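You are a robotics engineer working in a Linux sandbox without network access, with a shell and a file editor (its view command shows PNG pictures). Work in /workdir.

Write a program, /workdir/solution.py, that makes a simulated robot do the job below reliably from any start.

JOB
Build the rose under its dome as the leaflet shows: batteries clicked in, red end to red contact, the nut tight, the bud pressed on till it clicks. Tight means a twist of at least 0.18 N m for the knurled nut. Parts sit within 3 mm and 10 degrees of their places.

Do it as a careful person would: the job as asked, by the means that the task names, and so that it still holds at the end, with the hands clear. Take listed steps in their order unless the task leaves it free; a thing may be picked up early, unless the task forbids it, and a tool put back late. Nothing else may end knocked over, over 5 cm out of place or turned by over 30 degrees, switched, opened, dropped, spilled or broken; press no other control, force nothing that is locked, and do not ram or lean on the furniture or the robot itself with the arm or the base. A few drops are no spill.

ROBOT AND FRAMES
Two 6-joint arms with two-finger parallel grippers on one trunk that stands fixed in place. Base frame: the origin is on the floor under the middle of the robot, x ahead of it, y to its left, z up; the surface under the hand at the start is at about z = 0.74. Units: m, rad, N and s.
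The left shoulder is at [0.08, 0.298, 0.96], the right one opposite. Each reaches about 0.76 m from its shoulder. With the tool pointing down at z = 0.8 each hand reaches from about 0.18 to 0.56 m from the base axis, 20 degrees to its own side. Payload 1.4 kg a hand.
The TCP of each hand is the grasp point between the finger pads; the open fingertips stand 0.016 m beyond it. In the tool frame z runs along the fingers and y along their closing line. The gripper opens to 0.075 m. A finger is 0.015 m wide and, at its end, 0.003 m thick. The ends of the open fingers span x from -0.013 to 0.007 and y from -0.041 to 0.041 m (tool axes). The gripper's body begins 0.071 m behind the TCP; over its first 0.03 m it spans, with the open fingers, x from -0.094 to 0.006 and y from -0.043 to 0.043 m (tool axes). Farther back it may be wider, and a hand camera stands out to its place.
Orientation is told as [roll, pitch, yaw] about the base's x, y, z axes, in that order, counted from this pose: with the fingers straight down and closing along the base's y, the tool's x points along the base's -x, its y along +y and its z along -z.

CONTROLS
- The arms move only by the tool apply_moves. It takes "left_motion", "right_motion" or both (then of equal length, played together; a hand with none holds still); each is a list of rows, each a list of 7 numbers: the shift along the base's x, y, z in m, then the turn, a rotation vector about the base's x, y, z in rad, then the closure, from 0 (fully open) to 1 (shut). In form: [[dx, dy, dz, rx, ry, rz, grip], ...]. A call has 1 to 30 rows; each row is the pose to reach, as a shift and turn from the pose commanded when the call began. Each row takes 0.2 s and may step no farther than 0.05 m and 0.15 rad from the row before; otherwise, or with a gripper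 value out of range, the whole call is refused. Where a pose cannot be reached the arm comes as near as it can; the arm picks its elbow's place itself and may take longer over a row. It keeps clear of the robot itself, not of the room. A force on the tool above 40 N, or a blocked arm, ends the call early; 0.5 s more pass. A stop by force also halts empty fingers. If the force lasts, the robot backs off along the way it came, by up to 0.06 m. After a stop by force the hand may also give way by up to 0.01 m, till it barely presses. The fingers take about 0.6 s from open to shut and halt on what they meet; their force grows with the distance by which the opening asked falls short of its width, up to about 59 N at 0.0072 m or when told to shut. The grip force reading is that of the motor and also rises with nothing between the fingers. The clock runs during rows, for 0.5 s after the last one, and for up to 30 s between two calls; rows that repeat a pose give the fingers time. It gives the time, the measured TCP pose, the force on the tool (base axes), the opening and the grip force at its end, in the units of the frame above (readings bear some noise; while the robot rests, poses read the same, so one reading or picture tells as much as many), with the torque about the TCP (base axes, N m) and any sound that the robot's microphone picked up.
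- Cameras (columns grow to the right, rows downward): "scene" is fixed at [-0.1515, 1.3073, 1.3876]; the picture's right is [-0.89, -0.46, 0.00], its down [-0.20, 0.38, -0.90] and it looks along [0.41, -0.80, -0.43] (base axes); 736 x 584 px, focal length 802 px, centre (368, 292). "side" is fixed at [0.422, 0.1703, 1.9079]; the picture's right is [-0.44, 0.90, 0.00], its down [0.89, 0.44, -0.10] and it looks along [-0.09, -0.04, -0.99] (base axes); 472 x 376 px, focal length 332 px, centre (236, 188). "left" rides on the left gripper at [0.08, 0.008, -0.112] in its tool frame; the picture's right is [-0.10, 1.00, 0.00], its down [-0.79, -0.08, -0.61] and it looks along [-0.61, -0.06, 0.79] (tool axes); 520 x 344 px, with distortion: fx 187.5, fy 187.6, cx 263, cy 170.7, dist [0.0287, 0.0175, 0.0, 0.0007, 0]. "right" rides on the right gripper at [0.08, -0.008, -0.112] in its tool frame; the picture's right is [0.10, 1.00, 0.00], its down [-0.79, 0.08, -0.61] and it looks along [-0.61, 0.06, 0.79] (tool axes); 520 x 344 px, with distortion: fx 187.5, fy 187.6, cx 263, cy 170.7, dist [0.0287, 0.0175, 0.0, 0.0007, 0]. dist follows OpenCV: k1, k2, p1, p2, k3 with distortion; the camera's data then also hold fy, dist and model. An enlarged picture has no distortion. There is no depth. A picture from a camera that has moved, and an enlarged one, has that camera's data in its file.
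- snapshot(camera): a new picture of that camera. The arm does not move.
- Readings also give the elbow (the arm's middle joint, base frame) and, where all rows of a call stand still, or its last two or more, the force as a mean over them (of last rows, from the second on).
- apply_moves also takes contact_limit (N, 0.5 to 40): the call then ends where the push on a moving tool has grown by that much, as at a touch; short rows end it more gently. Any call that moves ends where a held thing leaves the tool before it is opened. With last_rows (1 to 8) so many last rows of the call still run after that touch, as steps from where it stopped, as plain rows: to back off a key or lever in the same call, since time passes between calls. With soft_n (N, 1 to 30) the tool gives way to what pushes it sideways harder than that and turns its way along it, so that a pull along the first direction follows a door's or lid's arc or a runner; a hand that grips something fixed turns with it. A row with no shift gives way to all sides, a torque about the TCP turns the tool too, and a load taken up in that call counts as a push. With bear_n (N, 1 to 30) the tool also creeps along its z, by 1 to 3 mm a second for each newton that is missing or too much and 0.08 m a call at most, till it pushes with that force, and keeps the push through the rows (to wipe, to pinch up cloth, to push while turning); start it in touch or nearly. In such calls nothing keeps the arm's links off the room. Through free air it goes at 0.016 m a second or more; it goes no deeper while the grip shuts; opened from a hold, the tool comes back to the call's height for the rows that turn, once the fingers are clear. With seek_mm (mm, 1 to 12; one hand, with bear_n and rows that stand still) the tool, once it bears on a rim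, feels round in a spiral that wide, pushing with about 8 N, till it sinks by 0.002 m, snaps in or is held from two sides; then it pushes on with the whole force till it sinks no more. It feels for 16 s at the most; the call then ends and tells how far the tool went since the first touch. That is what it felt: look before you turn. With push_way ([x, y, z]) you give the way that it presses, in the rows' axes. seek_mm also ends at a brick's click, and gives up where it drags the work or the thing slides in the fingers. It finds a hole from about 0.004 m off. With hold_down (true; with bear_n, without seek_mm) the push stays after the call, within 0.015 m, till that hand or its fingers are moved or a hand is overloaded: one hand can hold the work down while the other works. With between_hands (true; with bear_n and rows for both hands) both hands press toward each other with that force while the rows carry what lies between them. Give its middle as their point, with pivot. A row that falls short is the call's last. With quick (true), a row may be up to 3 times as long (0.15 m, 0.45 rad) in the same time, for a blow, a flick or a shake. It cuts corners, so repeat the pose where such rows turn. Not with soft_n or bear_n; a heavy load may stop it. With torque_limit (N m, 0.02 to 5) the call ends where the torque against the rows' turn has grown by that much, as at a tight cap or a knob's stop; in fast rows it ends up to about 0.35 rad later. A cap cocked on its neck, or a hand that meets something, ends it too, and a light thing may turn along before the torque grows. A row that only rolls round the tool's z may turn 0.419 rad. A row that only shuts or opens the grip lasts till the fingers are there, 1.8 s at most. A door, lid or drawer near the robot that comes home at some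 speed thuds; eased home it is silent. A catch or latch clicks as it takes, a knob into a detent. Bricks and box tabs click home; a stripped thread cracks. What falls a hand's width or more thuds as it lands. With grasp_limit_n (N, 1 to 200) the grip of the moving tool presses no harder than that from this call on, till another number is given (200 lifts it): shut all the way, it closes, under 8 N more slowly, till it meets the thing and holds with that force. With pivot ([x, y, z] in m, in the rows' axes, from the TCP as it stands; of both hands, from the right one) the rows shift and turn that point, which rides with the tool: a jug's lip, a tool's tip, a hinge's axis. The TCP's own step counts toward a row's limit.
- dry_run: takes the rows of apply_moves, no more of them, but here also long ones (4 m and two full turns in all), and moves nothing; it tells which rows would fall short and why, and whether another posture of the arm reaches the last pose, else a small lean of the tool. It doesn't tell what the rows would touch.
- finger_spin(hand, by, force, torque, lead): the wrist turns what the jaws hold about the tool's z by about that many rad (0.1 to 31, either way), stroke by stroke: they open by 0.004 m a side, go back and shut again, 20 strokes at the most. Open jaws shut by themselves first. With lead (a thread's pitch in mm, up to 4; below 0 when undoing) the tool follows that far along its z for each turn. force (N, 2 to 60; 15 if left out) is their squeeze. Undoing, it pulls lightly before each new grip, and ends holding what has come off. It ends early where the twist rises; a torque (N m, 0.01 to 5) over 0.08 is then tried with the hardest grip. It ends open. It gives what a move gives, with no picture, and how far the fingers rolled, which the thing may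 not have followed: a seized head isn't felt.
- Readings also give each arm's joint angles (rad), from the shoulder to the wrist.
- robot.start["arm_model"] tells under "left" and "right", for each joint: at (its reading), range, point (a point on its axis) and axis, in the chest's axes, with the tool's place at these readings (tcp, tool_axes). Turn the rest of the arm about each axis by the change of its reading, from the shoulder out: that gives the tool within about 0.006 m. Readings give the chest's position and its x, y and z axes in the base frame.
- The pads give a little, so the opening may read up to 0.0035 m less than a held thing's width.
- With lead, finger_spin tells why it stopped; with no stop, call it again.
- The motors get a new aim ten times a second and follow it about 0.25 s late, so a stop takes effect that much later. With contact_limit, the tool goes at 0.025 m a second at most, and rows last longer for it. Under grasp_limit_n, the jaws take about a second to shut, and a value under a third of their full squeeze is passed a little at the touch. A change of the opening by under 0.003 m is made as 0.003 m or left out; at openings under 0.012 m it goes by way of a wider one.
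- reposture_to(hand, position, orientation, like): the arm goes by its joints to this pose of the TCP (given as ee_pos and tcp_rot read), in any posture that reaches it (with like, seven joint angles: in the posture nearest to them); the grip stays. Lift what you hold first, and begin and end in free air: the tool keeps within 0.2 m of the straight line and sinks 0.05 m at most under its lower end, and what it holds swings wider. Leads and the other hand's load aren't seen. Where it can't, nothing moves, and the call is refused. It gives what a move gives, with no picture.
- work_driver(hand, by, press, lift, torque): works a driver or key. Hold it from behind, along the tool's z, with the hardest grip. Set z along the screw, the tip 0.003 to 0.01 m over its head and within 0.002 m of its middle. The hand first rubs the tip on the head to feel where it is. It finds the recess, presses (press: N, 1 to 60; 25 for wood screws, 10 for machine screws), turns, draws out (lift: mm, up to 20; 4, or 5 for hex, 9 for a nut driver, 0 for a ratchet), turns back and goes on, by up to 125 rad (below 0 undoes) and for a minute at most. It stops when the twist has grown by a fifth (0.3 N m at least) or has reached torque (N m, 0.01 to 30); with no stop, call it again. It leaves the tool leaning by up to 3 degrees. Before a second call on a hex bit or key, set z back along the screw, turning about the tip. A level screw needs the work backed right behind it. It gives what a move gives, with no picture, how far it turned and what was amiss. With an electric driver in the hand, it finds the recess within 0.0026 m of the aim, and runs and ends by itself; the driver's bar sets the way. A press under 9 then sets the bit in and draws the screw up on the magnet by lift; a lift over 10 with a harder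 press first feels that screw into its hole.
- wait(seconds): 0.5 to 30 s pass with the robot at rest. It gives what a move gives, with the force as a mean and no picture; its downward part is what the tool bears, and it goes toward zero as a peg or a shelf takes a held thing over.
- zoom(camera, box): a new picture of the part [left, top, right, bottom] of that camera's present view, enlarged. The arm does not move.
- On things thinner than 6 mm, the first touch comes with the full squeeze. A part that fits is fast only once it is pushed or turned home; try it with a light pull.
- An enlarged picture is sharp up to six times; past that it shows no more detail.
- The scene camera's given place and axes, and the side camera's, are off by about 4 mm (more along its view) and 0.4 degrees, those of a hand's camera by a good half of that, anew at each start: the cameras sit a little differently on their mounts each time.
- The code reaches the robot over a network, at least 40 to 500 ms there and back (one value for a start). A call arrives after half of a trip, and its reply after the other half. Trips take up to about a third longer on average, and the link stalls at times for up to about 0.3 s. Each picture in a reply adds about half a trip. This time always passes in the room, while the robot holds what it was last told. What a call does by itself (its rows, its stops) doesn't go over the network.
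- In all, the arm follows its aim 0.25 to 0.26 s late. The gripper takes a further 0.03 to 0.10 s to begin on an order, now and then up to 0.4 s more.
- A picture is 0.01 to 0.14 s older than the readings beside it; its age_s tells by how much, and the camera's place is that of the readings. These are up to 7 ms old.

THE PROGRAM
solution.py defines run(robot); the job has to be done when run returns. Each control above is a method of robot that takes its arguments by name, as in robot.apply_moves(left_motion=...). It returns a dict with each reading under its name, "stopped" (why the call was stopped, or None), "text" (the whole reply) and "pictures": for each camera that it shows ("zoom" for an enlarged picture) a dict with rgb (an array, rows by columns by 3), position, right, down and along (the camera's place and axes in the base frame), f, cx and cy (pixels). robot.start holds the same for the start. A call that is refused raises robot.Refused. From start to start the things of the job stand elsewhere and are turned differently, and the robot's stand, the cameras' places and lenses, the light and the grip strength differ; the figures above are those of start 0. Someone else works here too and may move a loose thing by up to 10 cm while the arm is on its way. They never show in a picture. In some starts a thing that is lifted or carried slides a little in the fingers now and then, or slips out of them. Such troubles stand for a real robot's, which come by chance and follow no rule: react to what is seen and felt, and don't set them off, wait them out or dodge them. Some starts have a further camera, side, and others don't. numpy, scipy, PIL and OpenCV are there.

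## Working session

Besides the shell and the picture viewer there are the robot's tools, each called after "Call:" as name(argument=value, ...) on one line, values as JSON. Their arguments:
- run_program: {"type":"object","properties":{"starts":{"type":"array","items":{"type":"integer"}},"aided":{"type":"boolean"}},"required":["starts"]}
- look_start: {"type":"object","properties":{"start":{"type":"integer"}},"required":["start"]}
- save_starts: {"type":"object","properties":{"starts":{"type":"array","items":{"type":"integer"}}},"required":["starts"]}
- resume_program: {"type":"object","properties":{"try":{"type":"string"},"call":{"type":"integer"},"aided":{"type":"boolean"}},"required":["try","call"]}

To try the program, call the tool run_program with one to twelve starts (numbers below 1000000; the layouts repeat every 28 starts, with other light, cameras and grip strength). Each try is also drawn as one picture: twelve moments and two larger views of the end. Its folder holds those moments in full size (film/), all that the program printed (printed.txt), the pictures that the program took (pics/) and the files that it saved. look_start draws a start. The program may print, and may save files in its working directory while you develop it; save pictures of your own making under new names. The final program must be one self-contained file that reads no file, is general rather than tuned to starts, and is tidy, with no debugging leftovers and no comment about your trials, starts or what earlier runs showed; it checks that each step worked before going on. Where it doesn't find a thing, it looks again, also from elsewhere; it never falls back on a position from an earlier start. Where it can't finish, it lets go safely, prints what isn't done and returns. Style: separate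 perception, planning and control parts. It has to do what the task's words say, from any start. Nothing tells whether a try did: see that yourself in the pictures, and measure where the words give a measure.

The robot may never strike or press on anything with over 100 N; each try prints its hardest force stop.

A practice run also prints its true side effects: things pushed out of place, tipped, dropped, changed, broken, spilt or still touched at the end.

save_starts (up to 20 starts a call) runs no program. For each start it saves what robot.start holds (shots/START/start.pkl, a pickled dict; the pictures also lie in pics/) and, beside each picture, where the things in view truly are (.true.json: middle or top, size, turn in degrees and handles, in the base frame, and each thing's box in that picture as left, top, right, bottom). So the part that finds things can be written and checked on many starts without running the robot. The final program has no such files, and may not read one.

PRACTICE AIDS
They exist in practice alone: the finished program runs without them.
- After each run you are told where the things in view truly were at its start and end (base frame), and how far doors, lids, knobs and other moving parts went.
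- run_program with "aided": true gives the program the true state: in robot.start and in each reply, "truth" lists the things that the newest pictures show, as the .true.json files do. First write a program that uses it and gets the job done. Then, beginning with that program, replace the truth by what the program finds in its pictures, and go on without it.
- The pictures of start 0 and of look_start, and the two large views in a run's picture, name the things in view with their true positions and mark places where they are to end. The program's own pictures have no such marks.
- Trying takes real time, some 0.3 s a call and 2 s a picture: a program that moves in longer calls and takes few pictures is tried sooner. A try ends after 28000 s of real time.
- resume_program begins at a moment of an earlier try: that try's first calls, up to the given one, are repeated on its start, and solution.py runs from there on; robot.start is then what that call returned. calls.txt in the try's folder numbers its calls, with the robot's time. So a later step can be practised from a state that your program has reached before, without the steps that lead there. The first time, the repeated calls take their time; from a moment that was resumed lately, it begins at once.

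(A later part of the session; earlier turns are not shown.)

```bash
cd /workdir/runs; cat 041_start115/printed.txt; grep -n "=====" 041_start115/notes.txt | tail -4; awk '/===== small ring/{f=1} f' 041_start115/notes.txt | cut -c1-170 | head -150; cat ../src/leaflet.py
```

```text
right petal: the fingers missed the petal
back petal: the right arm cannot reach there
back petal: the petal is not where it was
back petal: something is in the way of the left hand
bud: the bud does not go in
bud: the bud does not go in
bud: the bud does not go in
The rose stands under its dome.
398:[915] ===== large ring t=1458
414:[943] ===== small ring t=1497
553:[1297] ===== bud t=2095
589:[1353] ===== dome t=2192
[943] ===== small ring t=1497
[944] PLAN bud left 4.1 15.3 w 15.5 None
[946] regain left [0.1 0.1 0.1 0deg] True
[948] before pick bud 0.80 d[-0.7 -0.1 0.5 0deg] le/sc
[949] at grasp [-0.3 0.1 0.6] elbow 0.97
[950] shut 15.5 49.8
[953] hold bud 0.63 d[1.6 -0.0 -1.0 1deg] le/sc
[957] PLAN bud left 8.0 7.0 w 17.0 None
[960] before pick bud 0.82 d[0.8 3.2 0.7 3deg] le/sc
[961] at grasp [ 0.9 -0.1 0.1] elbow 1.10
[962] shut 15.1 50.1
[965] hold bud 0.65 d[-1.2 0.1 1.6 1deg] le/sc
[965] seat 1.5 84.5 0.0
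[970] aim bud 0.59 d[1.2 0.1 -3.0 2deg] stem 0.00 d[-1.6 2.8 -0.4 3deg] all 0.66 le/sc/si
[970] hover [-0.2 0.4 20.9]
[975] lowered [0. 0. 0.] [0.2 0.5 6.7] [ 0.2 -2.3 5.6] 5.0
[977] pushed [ 1.7 -1.5 5.3] False
[981] aim bud 0.68 d[0.0 0.0 -0.4 2deg] stem 0.00 d[-0.4 -0.8 -0.0 1deg] all 0.65 le/sc/ri
[983] lowered [ 0. -0.3 0. ] [ 0.4 -0.2 6.7] [ 1.8 -0.9 5.7] 5.0
[985] pushed [ 1.3 -0.1 5.4] False
[989] aim bud 0.64 d[0.1 -0.0 0.3 1deg] stem 0.00 d[0.3 0.8 -0.2 1deg] all 0.64 le/si/sc
[992] lowered [-1.3 0. 0. ] [-0.5 -0.5 8.5] [ 0.7 -1.6 6.8] 5.0
[994] pushed [ 0.9 -2. 5.9] False
[998] aim bud 0.61 d[0.0 0.0 -0.1 0deg] stem 0.00 d[0.0 0.3 -0.0 1deg] all 0.62 le/sc/si
[1003] lowered [0.7 1.3 0. ] [ 0.7 1.1 10.4] [ 2. -0.4 4.5] 5.0
[1005] pushed [1.7 0.7 4.5] False
[1009] aim bud 0.64 d[-0.0 0.0 0.2 1deg] stem 0.00 d[-0.2 -0.5 -0.1 2deg] all 0.66 le/sc/si
[1014] lowered [ 1. -1.7 0. ] [ 1.2 -1.9 8.7] [ 2. -4.6 6.7] 5.0
[1016] pushed [ 1.5 -4.7 6.3] False
[1020] aim bud 0.64 d[-0.0 0.0 -0.5 2deg] stem 0.00 d[-0.4 -0.1 0.1 2deg] all 0.62 le/sc/ri
[1022] lowered [-1.7 1.3 0. ] [-1. 1.8 8.2] [-0.7 -0.1 4.8] 5.0
[1024] pushed [-1.1 -0.3 5.2] False
[1028] aim bud 0.62 d[-0.0 -0.0 0.3 1deg] stem 0.00 d[0.1 0.1 0.0 2deg] all 0.69 le/si/sc
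[1030] lowered [-1.3 -1.7 0. ] [-1.7 -1.7 7.5] [-0.2 -3. 6.2] 5.0
[1032] pushed [-0.4 -3.9 6.6] False
[1036] aim bud 0.67 d[0.0 0.0 -0.3 1deg] stem 0.00 d[-0.3 0.1 0.1 2deg] all 0.63 le/sc/ri
[1041] lowered [2.3 0.3 0. ] [ 0.9 -0.2 7.8] [ 4.5 -1.3 6.8] 5.0
[1043] pushed [ 4.9 -0.8 6.4] False
[1047] aim bud 0.60 d[0.0 -0.0 0.2 1deg] stem 0.00 d[0.2 0.1 0.0 1deg] all 0.72 le/si/sc
[1049] lowered [-2.7 0.3 0. ] [-2.6 -0.2 8.9] [-2.2 -2.2 6.8] 5.0
[1051] pushed [-1.3 -2. 6. ] False
[1055] aim bud 0.62 d[-0.1 -0.0 0.0 0deg] stem 0.00 d[0.1 0.1 0.0 2deg] all 0.68 le/sc/si
[1058] lowered [1. 2.7 0. ] [1.8 3.4 7. ] [1.2 1.1 5.5] 5.0
[1060] pushed [1. 1.1 5.3] False
[1064] aim bud 0.63 d[0.0 0.0 0.2 1deg] stem 0.00 d[0.2 -0.3 -0.1 2deg] all 0.68 le/sc/si
[1065] TROUBLE the bud does not go in
[1067] regain left [0.2 -0.4 0.6 0deg] True
[1069] hold bud 0.75 d[0.2 -0.0 -0.0 1deg] le/si
[1070] seat 2.7 83.7 2.0
[1075] aim bud 0.59 d[0.3 -0.0 -0.6 0deg] stem 0.12 d[-0.5 0.3 0.1 1deg] all 0.72 le/sc/si
[1075] hover [ 2.5 -1.5 24.7]
[1077] lowered [0. 0. 0.] [-0.2 -1.1 8.9] [ 0.9 -0.7 4.1] 5.0
[1079] pushed [ 1.3 -0.2 3.3] False
[1083] aim bud 0.55 d[-0.2 0.1 -0.1 1deg] stem 0.33 d[0.1 0.4 0.1 0deg] all 0.72 le/sc/si
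[1087] lowered [0. 0.7 0. ] [-0.1 -0.3 8.9] [ 1.2 -1. 4.9] 5.0
[1089] pushed [ 1.9 -0.2 4.3] False
[1093] aim bud 0.57 d[0.1 -0.0 0.2 0deg] stem 0.20 d[-0.1 -0.1 -0.0 0deg] all 0.72 le/sc/si
[1095] lowered [1. 0.7 0. ] [0.6 0.7 7.7] [ 1.1 -0.2 5.3] 5.0
[1097] pushed [ 1.2 -1.2 5.2] False
[1101] aim bud 0.60 d[-0.0 0.0 -0.1 0deg] stem 0.12 d[0.1 0.0 0.0 0deg] all 0.72 le/sc/si
[1104] lowered [-1.7 0.3 0. ] [-2.1 0.8 7.1] [-1.5 -0.8 5.1] 5.0
[1106] pushed [-1.7 -1.6 4.9] False
[1110] aim bud 0.58 d[0.1 -0.0 0.0 0deg] stem 0.19 d[0.1 0.1 -0.0 0deg] all 0.72 le/sc/si
[1112] lowered [ 0.7 -1.7 0. ] [ 0.5 -2.7 7.1] [ 2.4 -3.6 7.8] 5.0
[1114] pushed [ 3.1 -3.7 7.4] False
[1118] aim bud 0.60 d[-0.0 0.0 -0.1 0deg] stem 0.20 d[-0.2 -0.0 0.0 0deg] all 0.74 le/sc/si
[1122] lowered [0. 2. 0.] [-0.3 1.8 6.8] [0.5 1.3 5.4] 5.0
[1124] pushed [-0.3 1.2 4.5] False
[1128] aim bud 0.60 d[0.0 0.0 -0.0 0deg] stem 0.09 d[0.0 0.2 0.0 0deg] all 0.73 le/sc/si
[1130] lowered [ 2. -0.3 0. ] [ 2. -0.6 9.1] [ 3.6 -2.2 7.2] 5.0
[1132] pushed [ 4.3 -3.3 7.9] False
[1136] aim bud 0.62 d[0.0 -0.0 0.0 0deg] stem 0.11 d[-0.0 -0.1 0.0 1deg] all 0.74 le/sc/si
[1138] lowered [-1.7 -1.3 0. ] [-0.8 -1.3 8.1] [-0.8 -1.8 5.1] 5.0
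[1140] pushed [-0.9 -1.6 4.3] False
[1144] aim bud 0.60 d[-0.1 0.0 0.1 0deg] stem 0.22 d[0.0 0.1 -0.0 0deg] all 0.74 le/sc/si
[1146] lowered [2. 2. 0.] [1.4 1.6 8.2] [ 2.2 -0.3 6.8] 5.0
[1148] pushed [ 3. -0.1 6. ] False
[1152] aim bud 0.59 d[0.0 -0.1 -0.0 0deg] stem 0.03 d[-0.1 -0.2 0.0 1deg] all 0.73 le/sc/si
[1154] lowered [-1.7 2. 0. ] [-1.5 2.4 7.6] [-0.9 0.4 7.2] 5.0
[1156] pushed [-1.5 -0.8 4.4] False
[1160] aim bud 0.59 d[-0.0 0.1 -0.1 0deg] stem 0.10 d[-0.1 0.1 0.0 0deg] all 0.73 le/sc/si
[1161] TROUBLE the bud does not go in
[1163] regain left [0.1 0.2 0.1 0deg] True
[1165] hold bud 0.73 d[0.1 -0.0 0.2 0deg] le/sc
[1166] seat 1.5 83.5 0.0
[1171] aim bud 0.59 d[-0.0 -0.0 -0.1 0deg] stem 0.18 d[-0.1 0.0 0.0 0deg] all 0.73 le/sc/si
[1171] hover [ 0.5 -0.6 25. ]
[1173] lowered [0. 0. 0.] [0.1 0.2 7.9] [ 0.3 -1.4 5.4] 5.0
[1175] pushed [-0.1 -1.1 5.4] False
[1179] aim bud 0.60 d[-0.1 0.0 -0.0 0deg] stem 0.14 d[0.1 -0.1 -0.1 0deg] all 0.72 le/sc/si
[1181] lowered [ 0. -0.3 0. ] [-0.6 -0.1 7.7] [ 0.6 -1.9 5.8] 5.0
[1183] pushed [ 0.8 -2. 5.7] False
[1187] aim bud 0.61 d[-0.0 -0.0 -0.0 0deg] stem 0.11 d[0.1 -0.3 0.0 0deg] all 0.73 le/sc/si
[1190] lowered [1. 0.3 0. ] [0.8 0.9 6.7] [ 1.5 -1. 5.6] 5.0
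[1192] pushed [ 1.8 -0.7 5.7] False
[1196] aim bud 0.59 d[0.1 -0.0 -0.1 0deg] stem 0.09 d[-0.1 0.1 -0.0 0deg] all 0.71 le/sc/si
[1198] lowered [ 0.3 -1.7 0. ] [ 0.9 -0.9 7.3] [ 0.7 -2.9 7.3] 5.0
[1200] pushed [ 0.4 -2.9 6.8] False
[1204] aim bud 0.61 d[-0.0 -0.0 0.1 0deg] stem 0.20 d[-0.1 0.1 0.1 0deg] all 0.72 le/sc/si
[1206] lowered [-1.3 1. 0. ] [-1.1 1.9 7.5] [-1. -0.3 5.6] 5.0
[1208] pushed [-0.7 -0.6 5.7] False
[1212] aim bud 0.60 d[-0.0 0.0 0.0 0deg] stem 0.07 d[0.1 0.0 -0.0 1deg] all 0.70 le/sc/si
[1214] lowered [-1.7 -1. 0. ] [-1.9 -0.8 6.2] [-1.5 -2.6 5.4] 5.0
[1216] pushed [-1.3 -1.8 5. ] False
[1220] aim bud 0.61 d[0.0 -0.0 0.0 0deg] stem 0.28 d[-0.2 0.0 0.0 0deg] all 0.72 le/sc/si
[1222] lowered [2.3 0. 0. ] [ 1.3 -0.3 8.3] [ 2.2 -1.6 5.3] 5.0
[1224] pushed [ 2.6 -1.6 5.5] False
[1228] aim bud 0.62 d[0.0 0.0 -0.1 0deg] stem 0.06 d[0.1 0.1 0.0 1deg] all 0.70 le/sc/si
[1230] lowered [0.7 2.3 0. ] [0.3 2. 7.6] [1. 0.2 7.3] 5.0
[1232] pushed [ 0.9 -0.5 7.1] False
[1236] aim bud 0.61 d[-0.1 0.0 0.1 0deg] stem 0.08 d[0.0 -0.0 -0.0 0deg] all 0.71 le/sc/si
[1238] lowered [-0.3 -2.7 0. ] [ 0.3 -1.9 7.2] [-0.9 -3.2 5.6] 5.0
[1240] pushed [-1.1 -2.4 4.5] False
[1244] aim bud 0.60 d[0.1 -0.0 0.0 0deg] stem 0.25 d[-0.1 -0.1 0.0 0deg] all 0.71 le/sc/si
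[1246] lowered [-2.3 0.7 0. ] [-2.5 1.1 6.3] [-1.1 -0.9 5.2] 5.0
[1248] pushed [-0.4 -0.7 5.8] False
[1252] aim bud 0.61 d[-0.1 0.0 0.1 0deg] stem 0.23 d[0.0 0.1 0.1 0deg] all 0.73 le/sc/si
[1253] TROUBLE the bud does not go in
[1255] regain left [-0.0 -0.1 0.2 0deg] True
[1257] hold bud 0.75 d[0.1 0.0 -0.0 0deg] le/sc
[1258] stage [336.5 24.7 748.6]
[1262] PLAN bud right 2.4 31.0 w 17.0 None
[1266] before pick bud 0.84 d[1.5 -1.8 -0.6 2deg] ri/sc
[1267] at grasp [ 0.7 -1. 1.2] elbow 1.70
[1268] shut 15.1 50.1
[1271] hold bud 0.80 d[0.3 -0.3 -2.1 1deg] ri/sc
[1271] seat 1.1 59.2 0.0
[1276] aim bud 0.80 d[0.1 -0.0 -0.3 1deg] stem 0.23 d[-0.0 0.1 -0.1 0deg] all 0.74 ri/sc/si
[1276] hover [ 0.5 1.9 28.8]
[1278] lowered [0. 0. 0.] [0. 0.3 8.3] [2.1 0.2 2.7] 5.0
[1283] raw [0.4 0.1 2. ]
[1283] CHECK bud 0.84 d[0.4 0.1 -0.0 1deg] stem 0.00 d[0.2 0.0 -0.1 0deg] [0.4 0.1 0. ] 1 ri/si/sc
[1283] poke right 4.3 36.0
[1287] before press bud 0.83 d[-0.2 0.1 0.1 0deg] ri/sc/si
[1289] on top [-0.2 1.4 -1.0 0deg]
[1290] shut 14.8 [-0.5 1.3 -0.1 0deg]
[1292] snap 16 [590.3 -84.5 912.5] True 117.9
[1297] raw [0.1 0.3 0.8]
[1297] CHECK bud 0.84 d[0.1 0.3 0.8 1deg] stem 0.00 d[-0.2 0.0 -0.1 0deg] [0.1 0.3 0.8] 1 ri/sc/si
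[1297] ===== bud t=2095
[1298] PLAN dome right 0.7 60.9 w 23.6 None
[1300] regain right [-0.5 0.6 -1.8 0deg] True
[1302] before pick dome 0.68 d[-0.5 0.3 -0.5 0deg] ri/sc
[1303] at grasp [-3.1 0.2 -2.9] elbow 1.35
[1305] at grasp [ 0.7 -0.1 0.9] elbow 1.32
[1306] shut 22.7 50.2
[1308] hold dome 0.58 d[1.6 1.4 1.9 8deg] sc
[1308] seat 0.3 55.4 0.0
[1313] aim dome 0.60 d[0.5 -2.7 0.2 3deg] base 0.82 d[0.8 -1.5 -0.1 1deg] all 0.82 sc/le/si
[1314] steer 149.0 [0. 0. 0.] [-2.5 0.1 -0.6]
import numpy as np
from geometry import *
from shapes import *

# ----------------------------------------------------------------------------
# The steps of the leaflet.
# ----------------------------------------------------------------------------


class Step:
    """A part's seat in the base's frame and the kind of part that takes it. Lengths are given in millimetres.

    Heights count from the seat: at the mouth the part first meets what takes it, below inside it is surely in,
    and at each of the releases it may be let go. It finds its way in from as far aside as the play,
    and may at first stay as much higher as the leeway.
    It comes straight down from the entry; at the sighting height, what takes it can be seen past it.
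    A part that clicks is pushed home in the grip if it can be, and else let go and pressed.
    """

    def __init__(self, name, kind, seat, target, mouth, inside, play, releases=(0,)):
        self.name, self.kind, self.seat, self.target = name, kind, seat, target
        self.mouth, self.inside, self.play, self.releases = mouth * MM, inside * MM, play * MM, np.array(releases) * MM
        self.entry = max(self.mouth + 20 * MM, 50 * MM - seat[2, 3])
        self.sighting = self.mouth + (19 if kind in (SMALL_RING, BUD) else 6) * MM
        self.leeway = {NUT: 5, BATTERY: 6, BUD: 2}.get(kind, 0) * MM
        self.tolerance = (2.3 if kind is DOME else 3.5) * MM
        self.clicks = kind in (BATTERY, BUD)


STEM_TOP = 142


def on_stem(name, kind, height, yaw=0):
    mouth = STEM_TOP - height
    return Step(name, kind, at(z=height, yaw=yaw), STEM, mouth, mouth - 10, 1.4, np.linspace(0, mouth - 20, 4))


STEPS = [
    Step("front battery", BATTERY, at(0, -BATTERY_SIDE, BATTERY_HEIGHT, pitch=90), BASE, 12, 8, 1.5, (0, 6)),
    Step("back battery", BATTERY, at(0, BATTERY_SIDE, BATTERY_HEIGHT, pitch=90), BASE, 12, 8, 1.5, (0, 6)),
    Step("cover", COVER, at(z=30), BASE, 24, 20, 1.4, (0, 8)),
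    Step("nut", NUT, at(z=44.6), BASE, 9.4, 7.4, 1.2),
    Step("stem", STEM, at(z=30), BASE, 24, 20, 0.8),
    on_stem("front leaf", LEAF, 54, -90),
    on_stem("left leaf", LEAF, 68, 180),
    on_stem("right leaf", LEAF, 82),
    on_stem("calyx", CALYX, 96),
    *[Step(f"{side} petal", PETAL, at(yaw=90 * quarter) @ at(PETAL_CIRCLE, 0, 115), CALYX, 12, 8, 1.0)
      for quarter, side in enumerate(("right", "back", "left", "front"))],
    Step("large ring", LARGE_RING, at(z=115), STEM, 27, 21, 2.5, (8, 13)),
    Step("small ring", SMALL_RING, at(z=125), STEM, 17, 13, 2.5, (9, 11)),
    Step("bud", BUD, at(z=137), STEM, 5, 3, 1.5, (0, 2)),
    Step("dome", DOME, at(z=30), BASE, 6, 4, 3),
]
STEPS[-1].entry = 157 * MM
IN_ANY_ORDER = (BATTERY, PETAL)
```

```bash
cd /workdir; cat src/planner.py; cat tmp/mem2.txt
```

```text
from functools import lru_cache
import cv2
import numpy as np
from scipy.spatial.transform import Rotation
from geometry import *
from kinematics import *
from shapes import *
from collision import *
from grasps import *
from bench import *

# ----------------------------------------------------------------------------
# Choosing hands and grasps: straight to the seat, by way of the other hand, or by way of the table.
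# ----------------------------------------------------------------------------
PARKED = np.array([-0.4, -0.55, 1.6, 1.3, np.pi / 2, 0])
LIFT = 0.035
SCANT = 0.03
HANDOVER_COST, STAGING_COST = 2.5, 4.0
OTHER = {"left": "right", "right": "left"}
MEETINGS = np.array([pose(place, matrix) for place in [(0.36, 0, 0.88), (0.42, 0.1, 0.88), (0.42, -0.1, 0.88), (0.4, 0, 0.97)]
                     for matrix in Rotation.random(1200, 0).as_matrix()])

ATTITUDES = np.array([pose(matrix=matrix) for matrix in Rotation.random(120000, 1).as_matrix() if matrix[2, 2] < -0.2])


def strain(model, tools, slack=0.06):
    """How awkward each tool pose is for the arm; endless if it leaves the joints less than this slack.

    The arm is unsure at full stretch, and with its wrist over its foot.
    """
    joints = model.solve(tools)
    cost = 5 * (np.clip(0.4 - model.chain.room(joints), 0, None) ** 2).sum(-1) + 0.7 * (1 + tools[..., 2, 2])
    cost += 60 * np.clip(model.sure_elbow - joints[..., 2], 0, None) ** 2
    cost += 250 * np.clip(0.14 - np.linalg.norm(model.chain.wrist(tools)[..., :2], axis=-1), 0, None) ** 2
    return np.where(model.slack(joints) > slack, cost, np.inf)


def alike(poses, other, distance, angle):
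    """Which of these poses lie within this distance and angle of another."""
    return ((np.linalg.norm(poses[..., :3, 3] - other[:3, 3], axis=-1) < distance)
            & ((poses[..., :3, :3] * other[:3, :3]).sum((-1, -2)) > 1 + 2 * np.cos(angle)))


def cheapest(entries):
    """The best result among (lower bound, function) entries; each function gives something with a cost, or None."""
    best = None
    for bound, settle in sorted(entries, key=lambda entry: entry[0]):
        if bound >= (best.cost - 0.03 if best else np.inf):
            break
        result = settle()
        if result and (best is None or result.cost < best.cost):
            best = result
    return best


def lowest(bounds, settle, most):
    """As cheapest, for an array of bounds and a function of their index."""
    order = np.argsort(bounds, axis=None)[:most]
    return cheapest((bounds.flat[flat], lambda flat=flat: settle(*np.unravel_index(flat, bounds.shape))) for flat in order)


class Move:
    """A hand's pose at a part, with the opening on the way in or out, and the height at which it lets go.

    If it has a shift, the hand drags the part by that.
    """

    shift = None

    def __init__(self, hand, grasp, part, opening, cost, release=0.0):
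        self.hand, self.grasp, self.part, self.opening, self.cost, self.release = hand, grasp, part, opening, cost, release

    @property
    def tool(self):
        return self.part @ self.grasp.pose

    def dearer(self, extra):
        return Move(self.hand, self.grasp, self.part, self.opening, self.cost + extra, self.release)


class Choices:
    """The costs of these grasps on a part at any of these poses; bounds are by reach alone.

    The more slack is asked of the joints, the more room is asked round the hand.
    """

    def __init__(self, model, obstacles, parts, grasps, slack):
        self.model, self.obstacles, self.parts, self.grasps, self.slack = model, obstacles, parts, grasps, slack
        self.margin = 1.2 * MM if slack > SCANT else 0.0
        self.known = {}

    def reach(self, *ways):
        return np.max([strain(self.model, tools, self.slack) for tools in ways], 0)

    def tightness(self, tools, width):
        """The cost of the least clearance at these poses."""
        balls = arm_balls(self.model, self.model.solve(np.array(tools)), width)
        room = table_room(balls).min() + 0.5 * MM
        for posture in balls:
            if not room > self.margin:
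                return np.inf
            room = min(room, self.obstacles.room(posture, 4 * MM))
        return 0.2 * (4 - room / MM) if room > self.margin else np.inf

    def best(self, index):
        if index not in self.known:
            self.known[index] = cheapest(
                (bounds.min(), lambda rank=rank, bounds=bounds: lowest(bounds, lambda turn: self.settle(index, turn, rank), 6))
                for rank, bounds in enumerate(self.bounds[index].reshape(len(self.parts), -1).T))
        return self.known[index]

    @property
    def least(self):
        return self.bounds.reshape(len(self.grasps), -1).min(1)


def tips_over_table(tools, widths):
    """Whether the fingers and the palm stay over the table, for tool poses by grasp."""
    corners = np.vstack([finger_rings(0)[[0, 2, -1]].reshape(-1, 3) * MM, [(0.093, 0.013, -0.1), (0.007, 0.02, -0.062)]])
    heights = (tools[..., 2, [0, 2]] @ corners[:, [0, 2]].T - abs(tools[..., 2, 1:2]) * (corners[:, 1] + widths[:, None, None] / 2))
    return heights.min(-1) + tools[..., 2, 3] > TABLE_HEIGHT + 0.9 * MM


class Picks(Choices):
    def __init__(self, model, obstacles, parts, grasps, slack):
        super().__init__(model, obstacles, parts, grasps, slack)
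        tools = parts @ np.array([grasp.pose for grasp in grasps])[:, None]
        self.bounds = self.reach(tools, backed(tools, STANDOFF), shifted(tools, LIFT * UP / 2))
        self.bounds += np.array([grasp.cost + 1.5 * (grasp.passes and grasp.kind not in (BUD, STEM)) for grasp in grasps])[:, None]
        self.bounds[~tips_over_table(tools, np.array([grasp.openings[-1] for grasp in grasps]))] = np.inf

    def settle(self, index, turn, _):
        grasp, moves = self.grasps[index], []
        tool = self.parts[turn] @ grasp.pose
        shut = self.tightness([tool, shifted(tool, LIFT * UP / 2)], grasp.width + 2 * MM)
        for rank, opening in enumerate(grasp.openings if shut < np.inf else ()):
            if grasp.fits(opening):
                cost = max(shut, self.tightness([backed(tool, back) for back in (0, 0.015, STANDOFF)], opening)) + 0.25 * rank
                moves.append(Move(self.model.hand, grasp, self.parts[turn], opening, self.bounds[index, turn] + cost))
                if cost <= shut + 0.25 * (rank + 1):
                    break
        return min((move for move in moves if move.cost < np.inf), key=lambda move: move.cost, default=None)


class Places(Choices):
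    """The part comes straight down from the entry height and is let go at one of the release heights, each dearer by early."""

    def __init__(self, model, obstacles, parts, grasps, slack, entry, releases, early=0.3):
        super().__init__(model, obstacles, parts, grasps, slack)
        self.entry, self.releases = entry, releases
        tools = parts @ np.array([grasp.settled for grasp in grasps])[:, None]
        top = self.reach(shifted(tools, entry * UP)) / 2
        lowered = [shifted(tools, release * UP) for release in releases]
        self.bounds = np.stack([np.maximum(top, self.reach(low, backed(low, 0.03))) + early * rank
                                for rank, low in enumerate(lowered)], -1)
        self.bounds[~tips_over_table(tools, np.array([grasp.width for grasp in grasps])) & (releases[-1] < 5 * MM)] = np.inf

    def settle(self, index, turn, rank):
        grasp, release = self.grasps[index], self.releases[rank]
        tool = shifted(self.parts[turn] @ grasp.settled, release * UP)
        way, opening = [backed(tool, back) for back in (0, 0.012, 0.03)], grasp.width + 7 * MM
        cost = self.tightness(way, opening)
        if cost > 0.1:
            opening = grasp.width + 3 * MM
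            cost = self.tightness(way, opening) + 0.1
        if cost < np.inf:
            cost = max(cost, self.tightness([shifted(tool, share * (self.entry - release) * UP) for share in (0.1, 0.4, 1)],
                                            grasp.width))
        cost += self.bounds[index, turn, rank]
        return Move(self.model.hand, grasp, self.parts[turn], opening, cost, release) if cost < np.inf else None


@lru_cache(64)
def hand_surface(width):
    return Obstacles([hand_balls(width)[:, :3]])


class Planner:
    """Plans for one part and one step, on the bench as it is now."""

    def __init__(self, models, bench, thing, step):
        self.models, self.bench, self.thing, self.kind, self.step = models, bench, thing, thing.kind, step
        self.shapes = [other.shape for other in bench.things if other is not thing]
        self.obstacles = {hand: Obstacles.of(self.shapes, arm_balls(models[OTHER[hand]], PARKED, 0.04, fine=False)[:, :3])
                          for hand in HANDS}
        self.grasps = grasps_of(self.kind)
        self.seats = bench.of(BASE)[0].pose @ step.seat @ self.kind.turns
        self.places = {hand: self.seating(hand, self.grasps, 0.1) for hand in HANDS}
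        self.handovers = {}

    def seating(self, hand, grasps, slack):
        step = self.step
        places = Places(self.models[hand], self.obstacles[hand], self.seats, grasps, slack, step.entry, step.releases,
                        1.2 if step.clicks else 0.3)
        places.bounds[[not grasp.places for grasp in grasps]] = np.inf
        return places

    def seat(self, hand, held):
        """How this hand puts the part that it holds in its seat, or None."""
        return self.seating(hand, [held], SCANT).best(0)

    def meeting(self, giver, held, taken):
        """The part's pose at which the two hands can both hold it."""
        taker = OTHER[giver]
        giving, taking = MEETINGS @ held.settled, MEETINGS @ taken.pose
        bounds = strain(self.models[giver], giving) + strain(self.models[taker], taking)
        bounds += (strain(self.models[giver], backed(giving, 0.03)) + strain(self.models[taker], backed(taking, STANDOFF))) / 9

        def settle(index):
            balls = [arm_balls(self.models[hand], self.models[hand].solve(tool), 0.02, fine=False)
                     for hand, tool in ((giver, giving[index]), (taker, backed(taking[index], STANDOFF)))]
            room = min(self.obstacles[giver].room(balls[0]), self.obstacles[taker].room(balls[1]), *map(table_room, balls),
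                       Obstacles([balls[0][:, :3]]).room(balls[1]))
            return Move(taker, taken, MEETINGS[index], taken.openings[0], bounds[index] / 2) if room > 0.02 else None

        return lowest(bounds, settle, 25)

    def taking(self, giver, held, bounds, sequel, most):
        """The best grasp by which the other hand takes the part over; the sequel gives what it then does."""

        def settle(index):
            taken = self.grasps[index]
            between_hands = inverse(held.settled) @ taken.pose
            coming = moved(np.array([backed(between_hands, back) for back in (0, 0.02)]), hand_balls(round(taken.openings[0], 3)))
            room = hand_surface(round(held.width + 4 * MM, 3)).room(coming, 0.02).min()
            after = room > 6 * MM and taken.fits(taken.openings[0]) and sequel(index)
            meeting = after and self.meeting(giver, held, taken)
            return meeting and meeting.dearer(after.cost + taken.cost + 30 * (0.02 - room))

        return lowest(bounds + [grasp.cost + 0.4 for grasp in self.grasps], settle, most)

    def handover(self, giver, held):
        """How the other hand takes the part over so that it can seat it, or None."""
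        places, key = self.places[OTHER[giver]], (giver, held.settled.tobytes())
        if key not in self.handovers:
            bounds = np.where([grasp.passes or held.passes for grasp in self.grasps], places.least, np.inf)
            self.handovers[key] = self.taking(giver, held, bounds, places.best, 60)
        return self.handovers[key]

    def turn_over(self, giver, held):
        """As handover, by any grasp, or by one from which the part can be handed back for seating."""
        places = self.places[OTHER[giver]]
        return (self.taking(giver, held, places.least, places.best, 600)
                or self.taking(giver, held, np.where([grasp.passes for grasp in self.grasps], 4.0, np.inf),
                               lambda index: self.handover(OTHER[giver], self.grasps[index]), 20))

    def onward(self, hand):
        """For each grasp, a lower bound of what it costs to seat the part straight away, and by the other hand."""
        passing = self.places[OTHER[hand]].least[[grasp.passes for grasp in self.grasps]].min(initial=np.inf)
        return self.places[hand].least, np.array([np.inf if grasp.passes else HANDOVER_COST + 1 + passing
                                                  for grasp in self.grasps])

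    def picks(self, hand, parts, grasps):
        """The choices of picking the part up; those like one that has failed are dearer."""
        picks = Picks(self.models[hand], self.obstacles[hand], parts, grasps, 0.05)
        for failed in self.thing.failures:
            picks.bounds += 0.8 * alike(parts @ np.array([grasp.pose for grasp in grasps])[:, None], failed, 0.01, 0.4)
        return picks

    def pick(self, part, staging=True):
        """The best way to pick the part up from this pose, with all that follows counted in, or None."""
        entries = []
        for hand in HANDS:
            picks = self.picks(hand, part @ self.kind.turns, self.grasps)
            direct, passed = self.onward(hand)
            ways = [(direct, lambda index, hand=hand: self.places[hand].best(index), 0),
                    (passed, lambda index, hand=hand: self.handover(hand, self.grasps[index]), HANDOVER_COST)]
            if staging:
                extra = STAGING_COST * (1 + len(self.thing.stages)) + 2 * HANDOVER_COST * (self.kind is PETAL)
                ways.append((self.put_down_bounds(hand) + extra, None, extra))
            for bounds, sequel, extra in ways:
                def settle(index, picks=picks, sequel=sequel, extra=extra, bounds=bounds):
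                    move = picks.best(index)
                    if move and not sequel:
                        return move.dearer(bounds[index])
                    after = move and sequel(index)
                    return after and move.dearer(after.cost + extra)

                totals = picks.least + bounds
                entries += [(totals[index], lambda index=index, settle=settle: settle(index))
                            for index in np.argsort(totals)[:120] if totals[index] < np.inf]
        return cheapest(entries)

    def attitudes(self, hand, part, most):
        """Some orientations in which the fingertips get to the part's near side, with the palm over the table."""
        model, middle = self.models[hand], apply(part, self.kind.mesh.middle)
        tools = pose(middle + 0.016 * unit((model.chain.foot - middle) * (1, 1, 0)) + 3 * MM * UP) @ ATTITUDES @ pose(-TIP)
        tools = tools[strain(model, tools, 0.05) < np.inf]
        return tools[apply(tools, PALM.points)[..., 2].min(-1) > TABLE_HEIGHT + 2 * MM][:most, :3, :3]

    def snatch(self, part):
        """The best makeshift way to pick the part up from this pose, or None."""
        moves = []
        for hand in HANDS:
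            grasps = snatches(self.kind, part, self.attitudes(hand, part, 700))
            if grasps:
                picks = self.picks(hand, part[None], grasps)
                moves.append(lowest(picks.least, picks.best, 400))
        return min(filter(None, moves), key=lambda move: move.cost, default=None)

    def slides(self, part):
        """The shifts by which the part can slide over the table, those to roomy and near places first."""
        points, found = moved(part, padded(self.kind.mesh, 3 * MM, 0))[:, None], []
        middle, obstacles = apply(part, self.kind.mesh.middle), self.obstacles[HANDS[0]]
        for angle in np.arange(16) * np.pi / 8:
            allowed = (obstacles.room(points, 2 * MM) < 2 * MM).sum() + 1
            for step in range(1, 13):
                shift = 5 * MM * step * np.array([np.cos(angle), np.sin(angle), 0])
                rooms = obstacles.room(points + np.r_[shift, 0], 0.03)
                if (rooms < 2 * MM).sum() > allowed or cv2.pointPolygonTest(self.bench.corners, (middle + shift)[:2], True) < 0.04:
                    break
                stretch = min(np.linalg.norm((middle + shift - model.chain.foot)[:2]) for model in self.models.values())
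                found += [(max(stretch, 0.5) - 1.5 * rooms.min() + 0.3 * np.linalg.norm(shift), shift)] * (step % 4 == 0)
        return [shift for _, shift in sorted(found, key=lambda entry: entry[0])]

    def hold_down(self, part, holds, shift):
        """The best of each hand's holds for dragging the part by this shift, or None."""
        moves, parts = [], np.array([shifted(part, share * shift) for share in (0, 0.3, 0.6, 1)])
        for hand in filter(holds.get, HANDS):
            ways = self.picks(hand, parts, holds[hand])

            def settle(index):
                tools = parts @ ways.grasps[index].pose
                move = Move(hand, ways.grasps[index], part, 0.0, ways.bounds[index].max())
                move.cost, move.shift = move.cost + ways.tightness([*tools, backed(tools[0], STANDOFF)], 0.0), shift
                return move if move.cost < np.inf else None

            moves.append(lowest(ways.bounds.max(1), settle, 40))
        return min(filter(None, moves), key=lambda move: move.cost, default=None)

    def drag(self, part):
        """How a hand drags a flat part over the table to where it can be picked up, or None."""
        if self.kind not in (PETAL, LEAF) or apply(part, self.kind.mesh.points)[:, 2].min() > TABLE_HEIGHT + 3 * MM:
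            return None
        holds = {hand: holds_down(self.kind, part, self.attitudes(hand, part, 1000)) for hand in HANDS}
        moves = (self.hold_down(part, holds, shift) for shift in self.slides(part)[:30])
        return next((move for move in filter(None, moves)
                     if self.pick(shifted(part, move.shift)) or self.snatch(shifted(part, move.shift))), None)

    def confirm(self, move, part):
        """The same grasp on the part at this pose, if it can still be had, or None."""
        picks = Picks(self.models[move.hand], self.obstacles[move.hand], part[None], [move.grasp], SCANT)
        picks.bounds[:] = picks.reach(part[None] @ move.grasp.pose)
        return picks.best(0)

    def press(self):
        """How a hand presses the part home, with the arm as stiff as may be, or None."""
        spots, grasps, moves = pose(self.thing.top) @ COVER.turns, presses(self.kind), []
        for hand, model in self.models.items():
            ways = Places(model, self.obstacles[hand], spots, grasps, 0.06, LIFT, np.array([-MM, MM]))
            moves += [move.dearer(500 * model.give(model.solve(move.tool), UP))
                      for move in filter(None, map(ways.best, range(len(grasps))))]
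        return min(moves, key=lambda move: move.cost, default=None)

    def rest_poses(self, spots):
        rests = [shifted(rest, -apply(rest, self.kind.mesh.middle) * (1, 1, 0)) for rest in self.kind.rests]
        return np.array([pose(spot) @ at(yaw=yaw) @ rest for spot in spots for rest in rests
                         for yaw in (range(0, 360, 20) if abs(rest[2, 2]) < 0.99 else range(0, 90, 30))]).reshape(-1, 4, 4)

    def put_down_bounds(self, hand):
        """For each grasp, how well the hand could set the part down at rest before itself."""
        parts = self.rest_poses([(0.42, 0.05 * self.models[hand].chain.side, TABLE_HEIGHT)])
        parts = (parts[:, None] @ self.kind.turns[::max(1, len(self.kind.turns) // 12)]).reshape(-1, 4, 4)
        least = Places(self.models[hand], None, parts, self.grasps, 0.05, LIFT, np.array([2 * MM])).least
        return np.minimum(least, 3)

    def free_spots(self, count=10):
        """Bare places on the table, as wide apart and as roomy as may be."""
        spots = np.stack(np.meshgrid(np.arange(0.24, 0.6, 0.015), np.arange(-0.35, 0.35, 0.015), [TABLE_HEIGHT]), -1).reshape(-1, 3)
        ground = np.vstack([surface(*shape)[::3] for shape in self.shapes]) * (1, 1, 0)
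        room = cKDTree(ground).query(spots * (1, 1, 0))[0]
        room = np.minimum(room, [cv2.pointPolygonTest(self.bench.corners, spot[:2], True) - 0.01 for spot in spots])
        worth = np.minimum(room - self.kind.footprint, 0.04)
        worth = np.where(worth > 5 * MM, worth + 0.06 - 0.1 * np.linalg.norm(spots[:, :2] - (0.4, 0), axis=1), 0)
        chosen = []
        while len(chosen) < count and worth.max() > 0:
            chosen.append(spots[worth.argmax()])
            worth[np.linalg.norm(spots - chosen[-1], axis=1) < 0.06] = 0
        return chosen

    def downs(self, hand, held, parts):
        """The ways to set the held part down in these poses."""
        laid = (parts[:, None] @ self.kind.turns).reshape(-1, 4, 4)
        return Places(self.models[hand], self.obstacles[hand], laid, [held], SCANT, LIFT, np.array([2 * MM]))

    def put_away(self, hand, held, part):
        """How this hand gets rid of the part on a bare spot: at rest if it can, else as it is held; or None."""
        spots = self.free_spots()
        hanging = pose(matrix=part[:3, :3]) @ pose(-self.kind.mesh.middle)
        hanging[2, 3] -= apply(hanging, self.kind.mesh.points)[:, 2].min()
        as_held = np.array([pose(spot + rise * MM * UP) @ at(yaw=yaw) @ hanging
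                            for rise in (0, 6, 15) for spot in spots for yaw in range(0, 360, 30)])
        for parts in (self.rest_poses(spots), *np.split(as_held, 3)) if spots else ():
            downs = self.downs(hand, held, parts)
            move = lowest(downs.bounds[0, :, 0], lambda index: downs.settle(0, index, 0), 40)
            if move:
                return move
        return None

    def stage(self, hand, held):
        """How this hand sets the part down so that it can be seated from there, or None."""
        parts, turns = self.rest_poses(self.free_spots()), self.kind.turns
        if not len(parts):
            return None
        downs = self.downs(hand, held, parts)
        laid = downs.parts
        down_bounds = downs.bounds.reshape(len(parts), len(turns))
        onward = np.full(len(parts), np.inf)
        again = sum(1.5 * alike(parts, stage, 0.03, 0.8) for stage in self.thing.stages) + np.zeros(len(parts))
        for taker in HANDS:
            costs = np.minimum(*self.onward(taker)) + [grasp.cost for grasp in self.grasps]
            chosen = [index for index in np.argsort(costs)[:4000 // len(turns) ** 2 + 12] if costs[index] < np.inf]
            if chosen:
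                picks = Picks(self.models[taker], None, laid, [self.grasps[index] for index in chosen], 0.15)
                costs = costs[chosen] - [self.grasps[index].cost for index in chosen]
                onward = np.minimum(onward, (picks.bounds + costs[:, None]).min(0).reshape(len(parts), -1).min(1))

        def settle(index):
            down = lowest(down_bounds[index], lambda turn: downs.settle(0, index * len(turns) + turn, 0), 5)
            after = down and self.pick(parts[index], staging=False)
            return after and down.dearer(after.cost + again[index])

        return lowest(down_bounds.min(1) + onward + again + 0.5, settle, 12)


def hardest_first(models, bench, steps):
    """Steps whose order is free, in the order that leaves the hands most room."""
    base, order = bench.of(BASE)[0], []

    def cost(step, before):
        trial = bench.without(*bench.loose(step.kind))
        trial.things += [Thing(other.kind, base.pose @ other.seat) for other in before if other is not step]
        places = Planner(models, trial, Thing(step.kind, np.eye(4)), step).places.values()
        return min((move.cost for way in places if (move := lowest(way.least, way.best, 60))), default=np.inf)

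    while len(steps) > 1:
        order.insert(0, min(steps, key=lambda step: cost(step, steps)))
        steps = [step for step in steps if step is not order[0]]
    return steps + order
0s 106MB hardest_first <lambda> cost __init__ arm_balls hand_balls fingers_shape __init__
3s 141MB moved_things colour_shares meets first_hits
3s 187MB moved_things colour_shares meets first_hits
6s 225MB moved_things colour_shares meets first_hits
8s 270MB moved_things colour_shares meets first_hits
10s 319MB moved_things colour_shares meets first_hits
15s 351MB moved_things colour_shares meets first_hits
```

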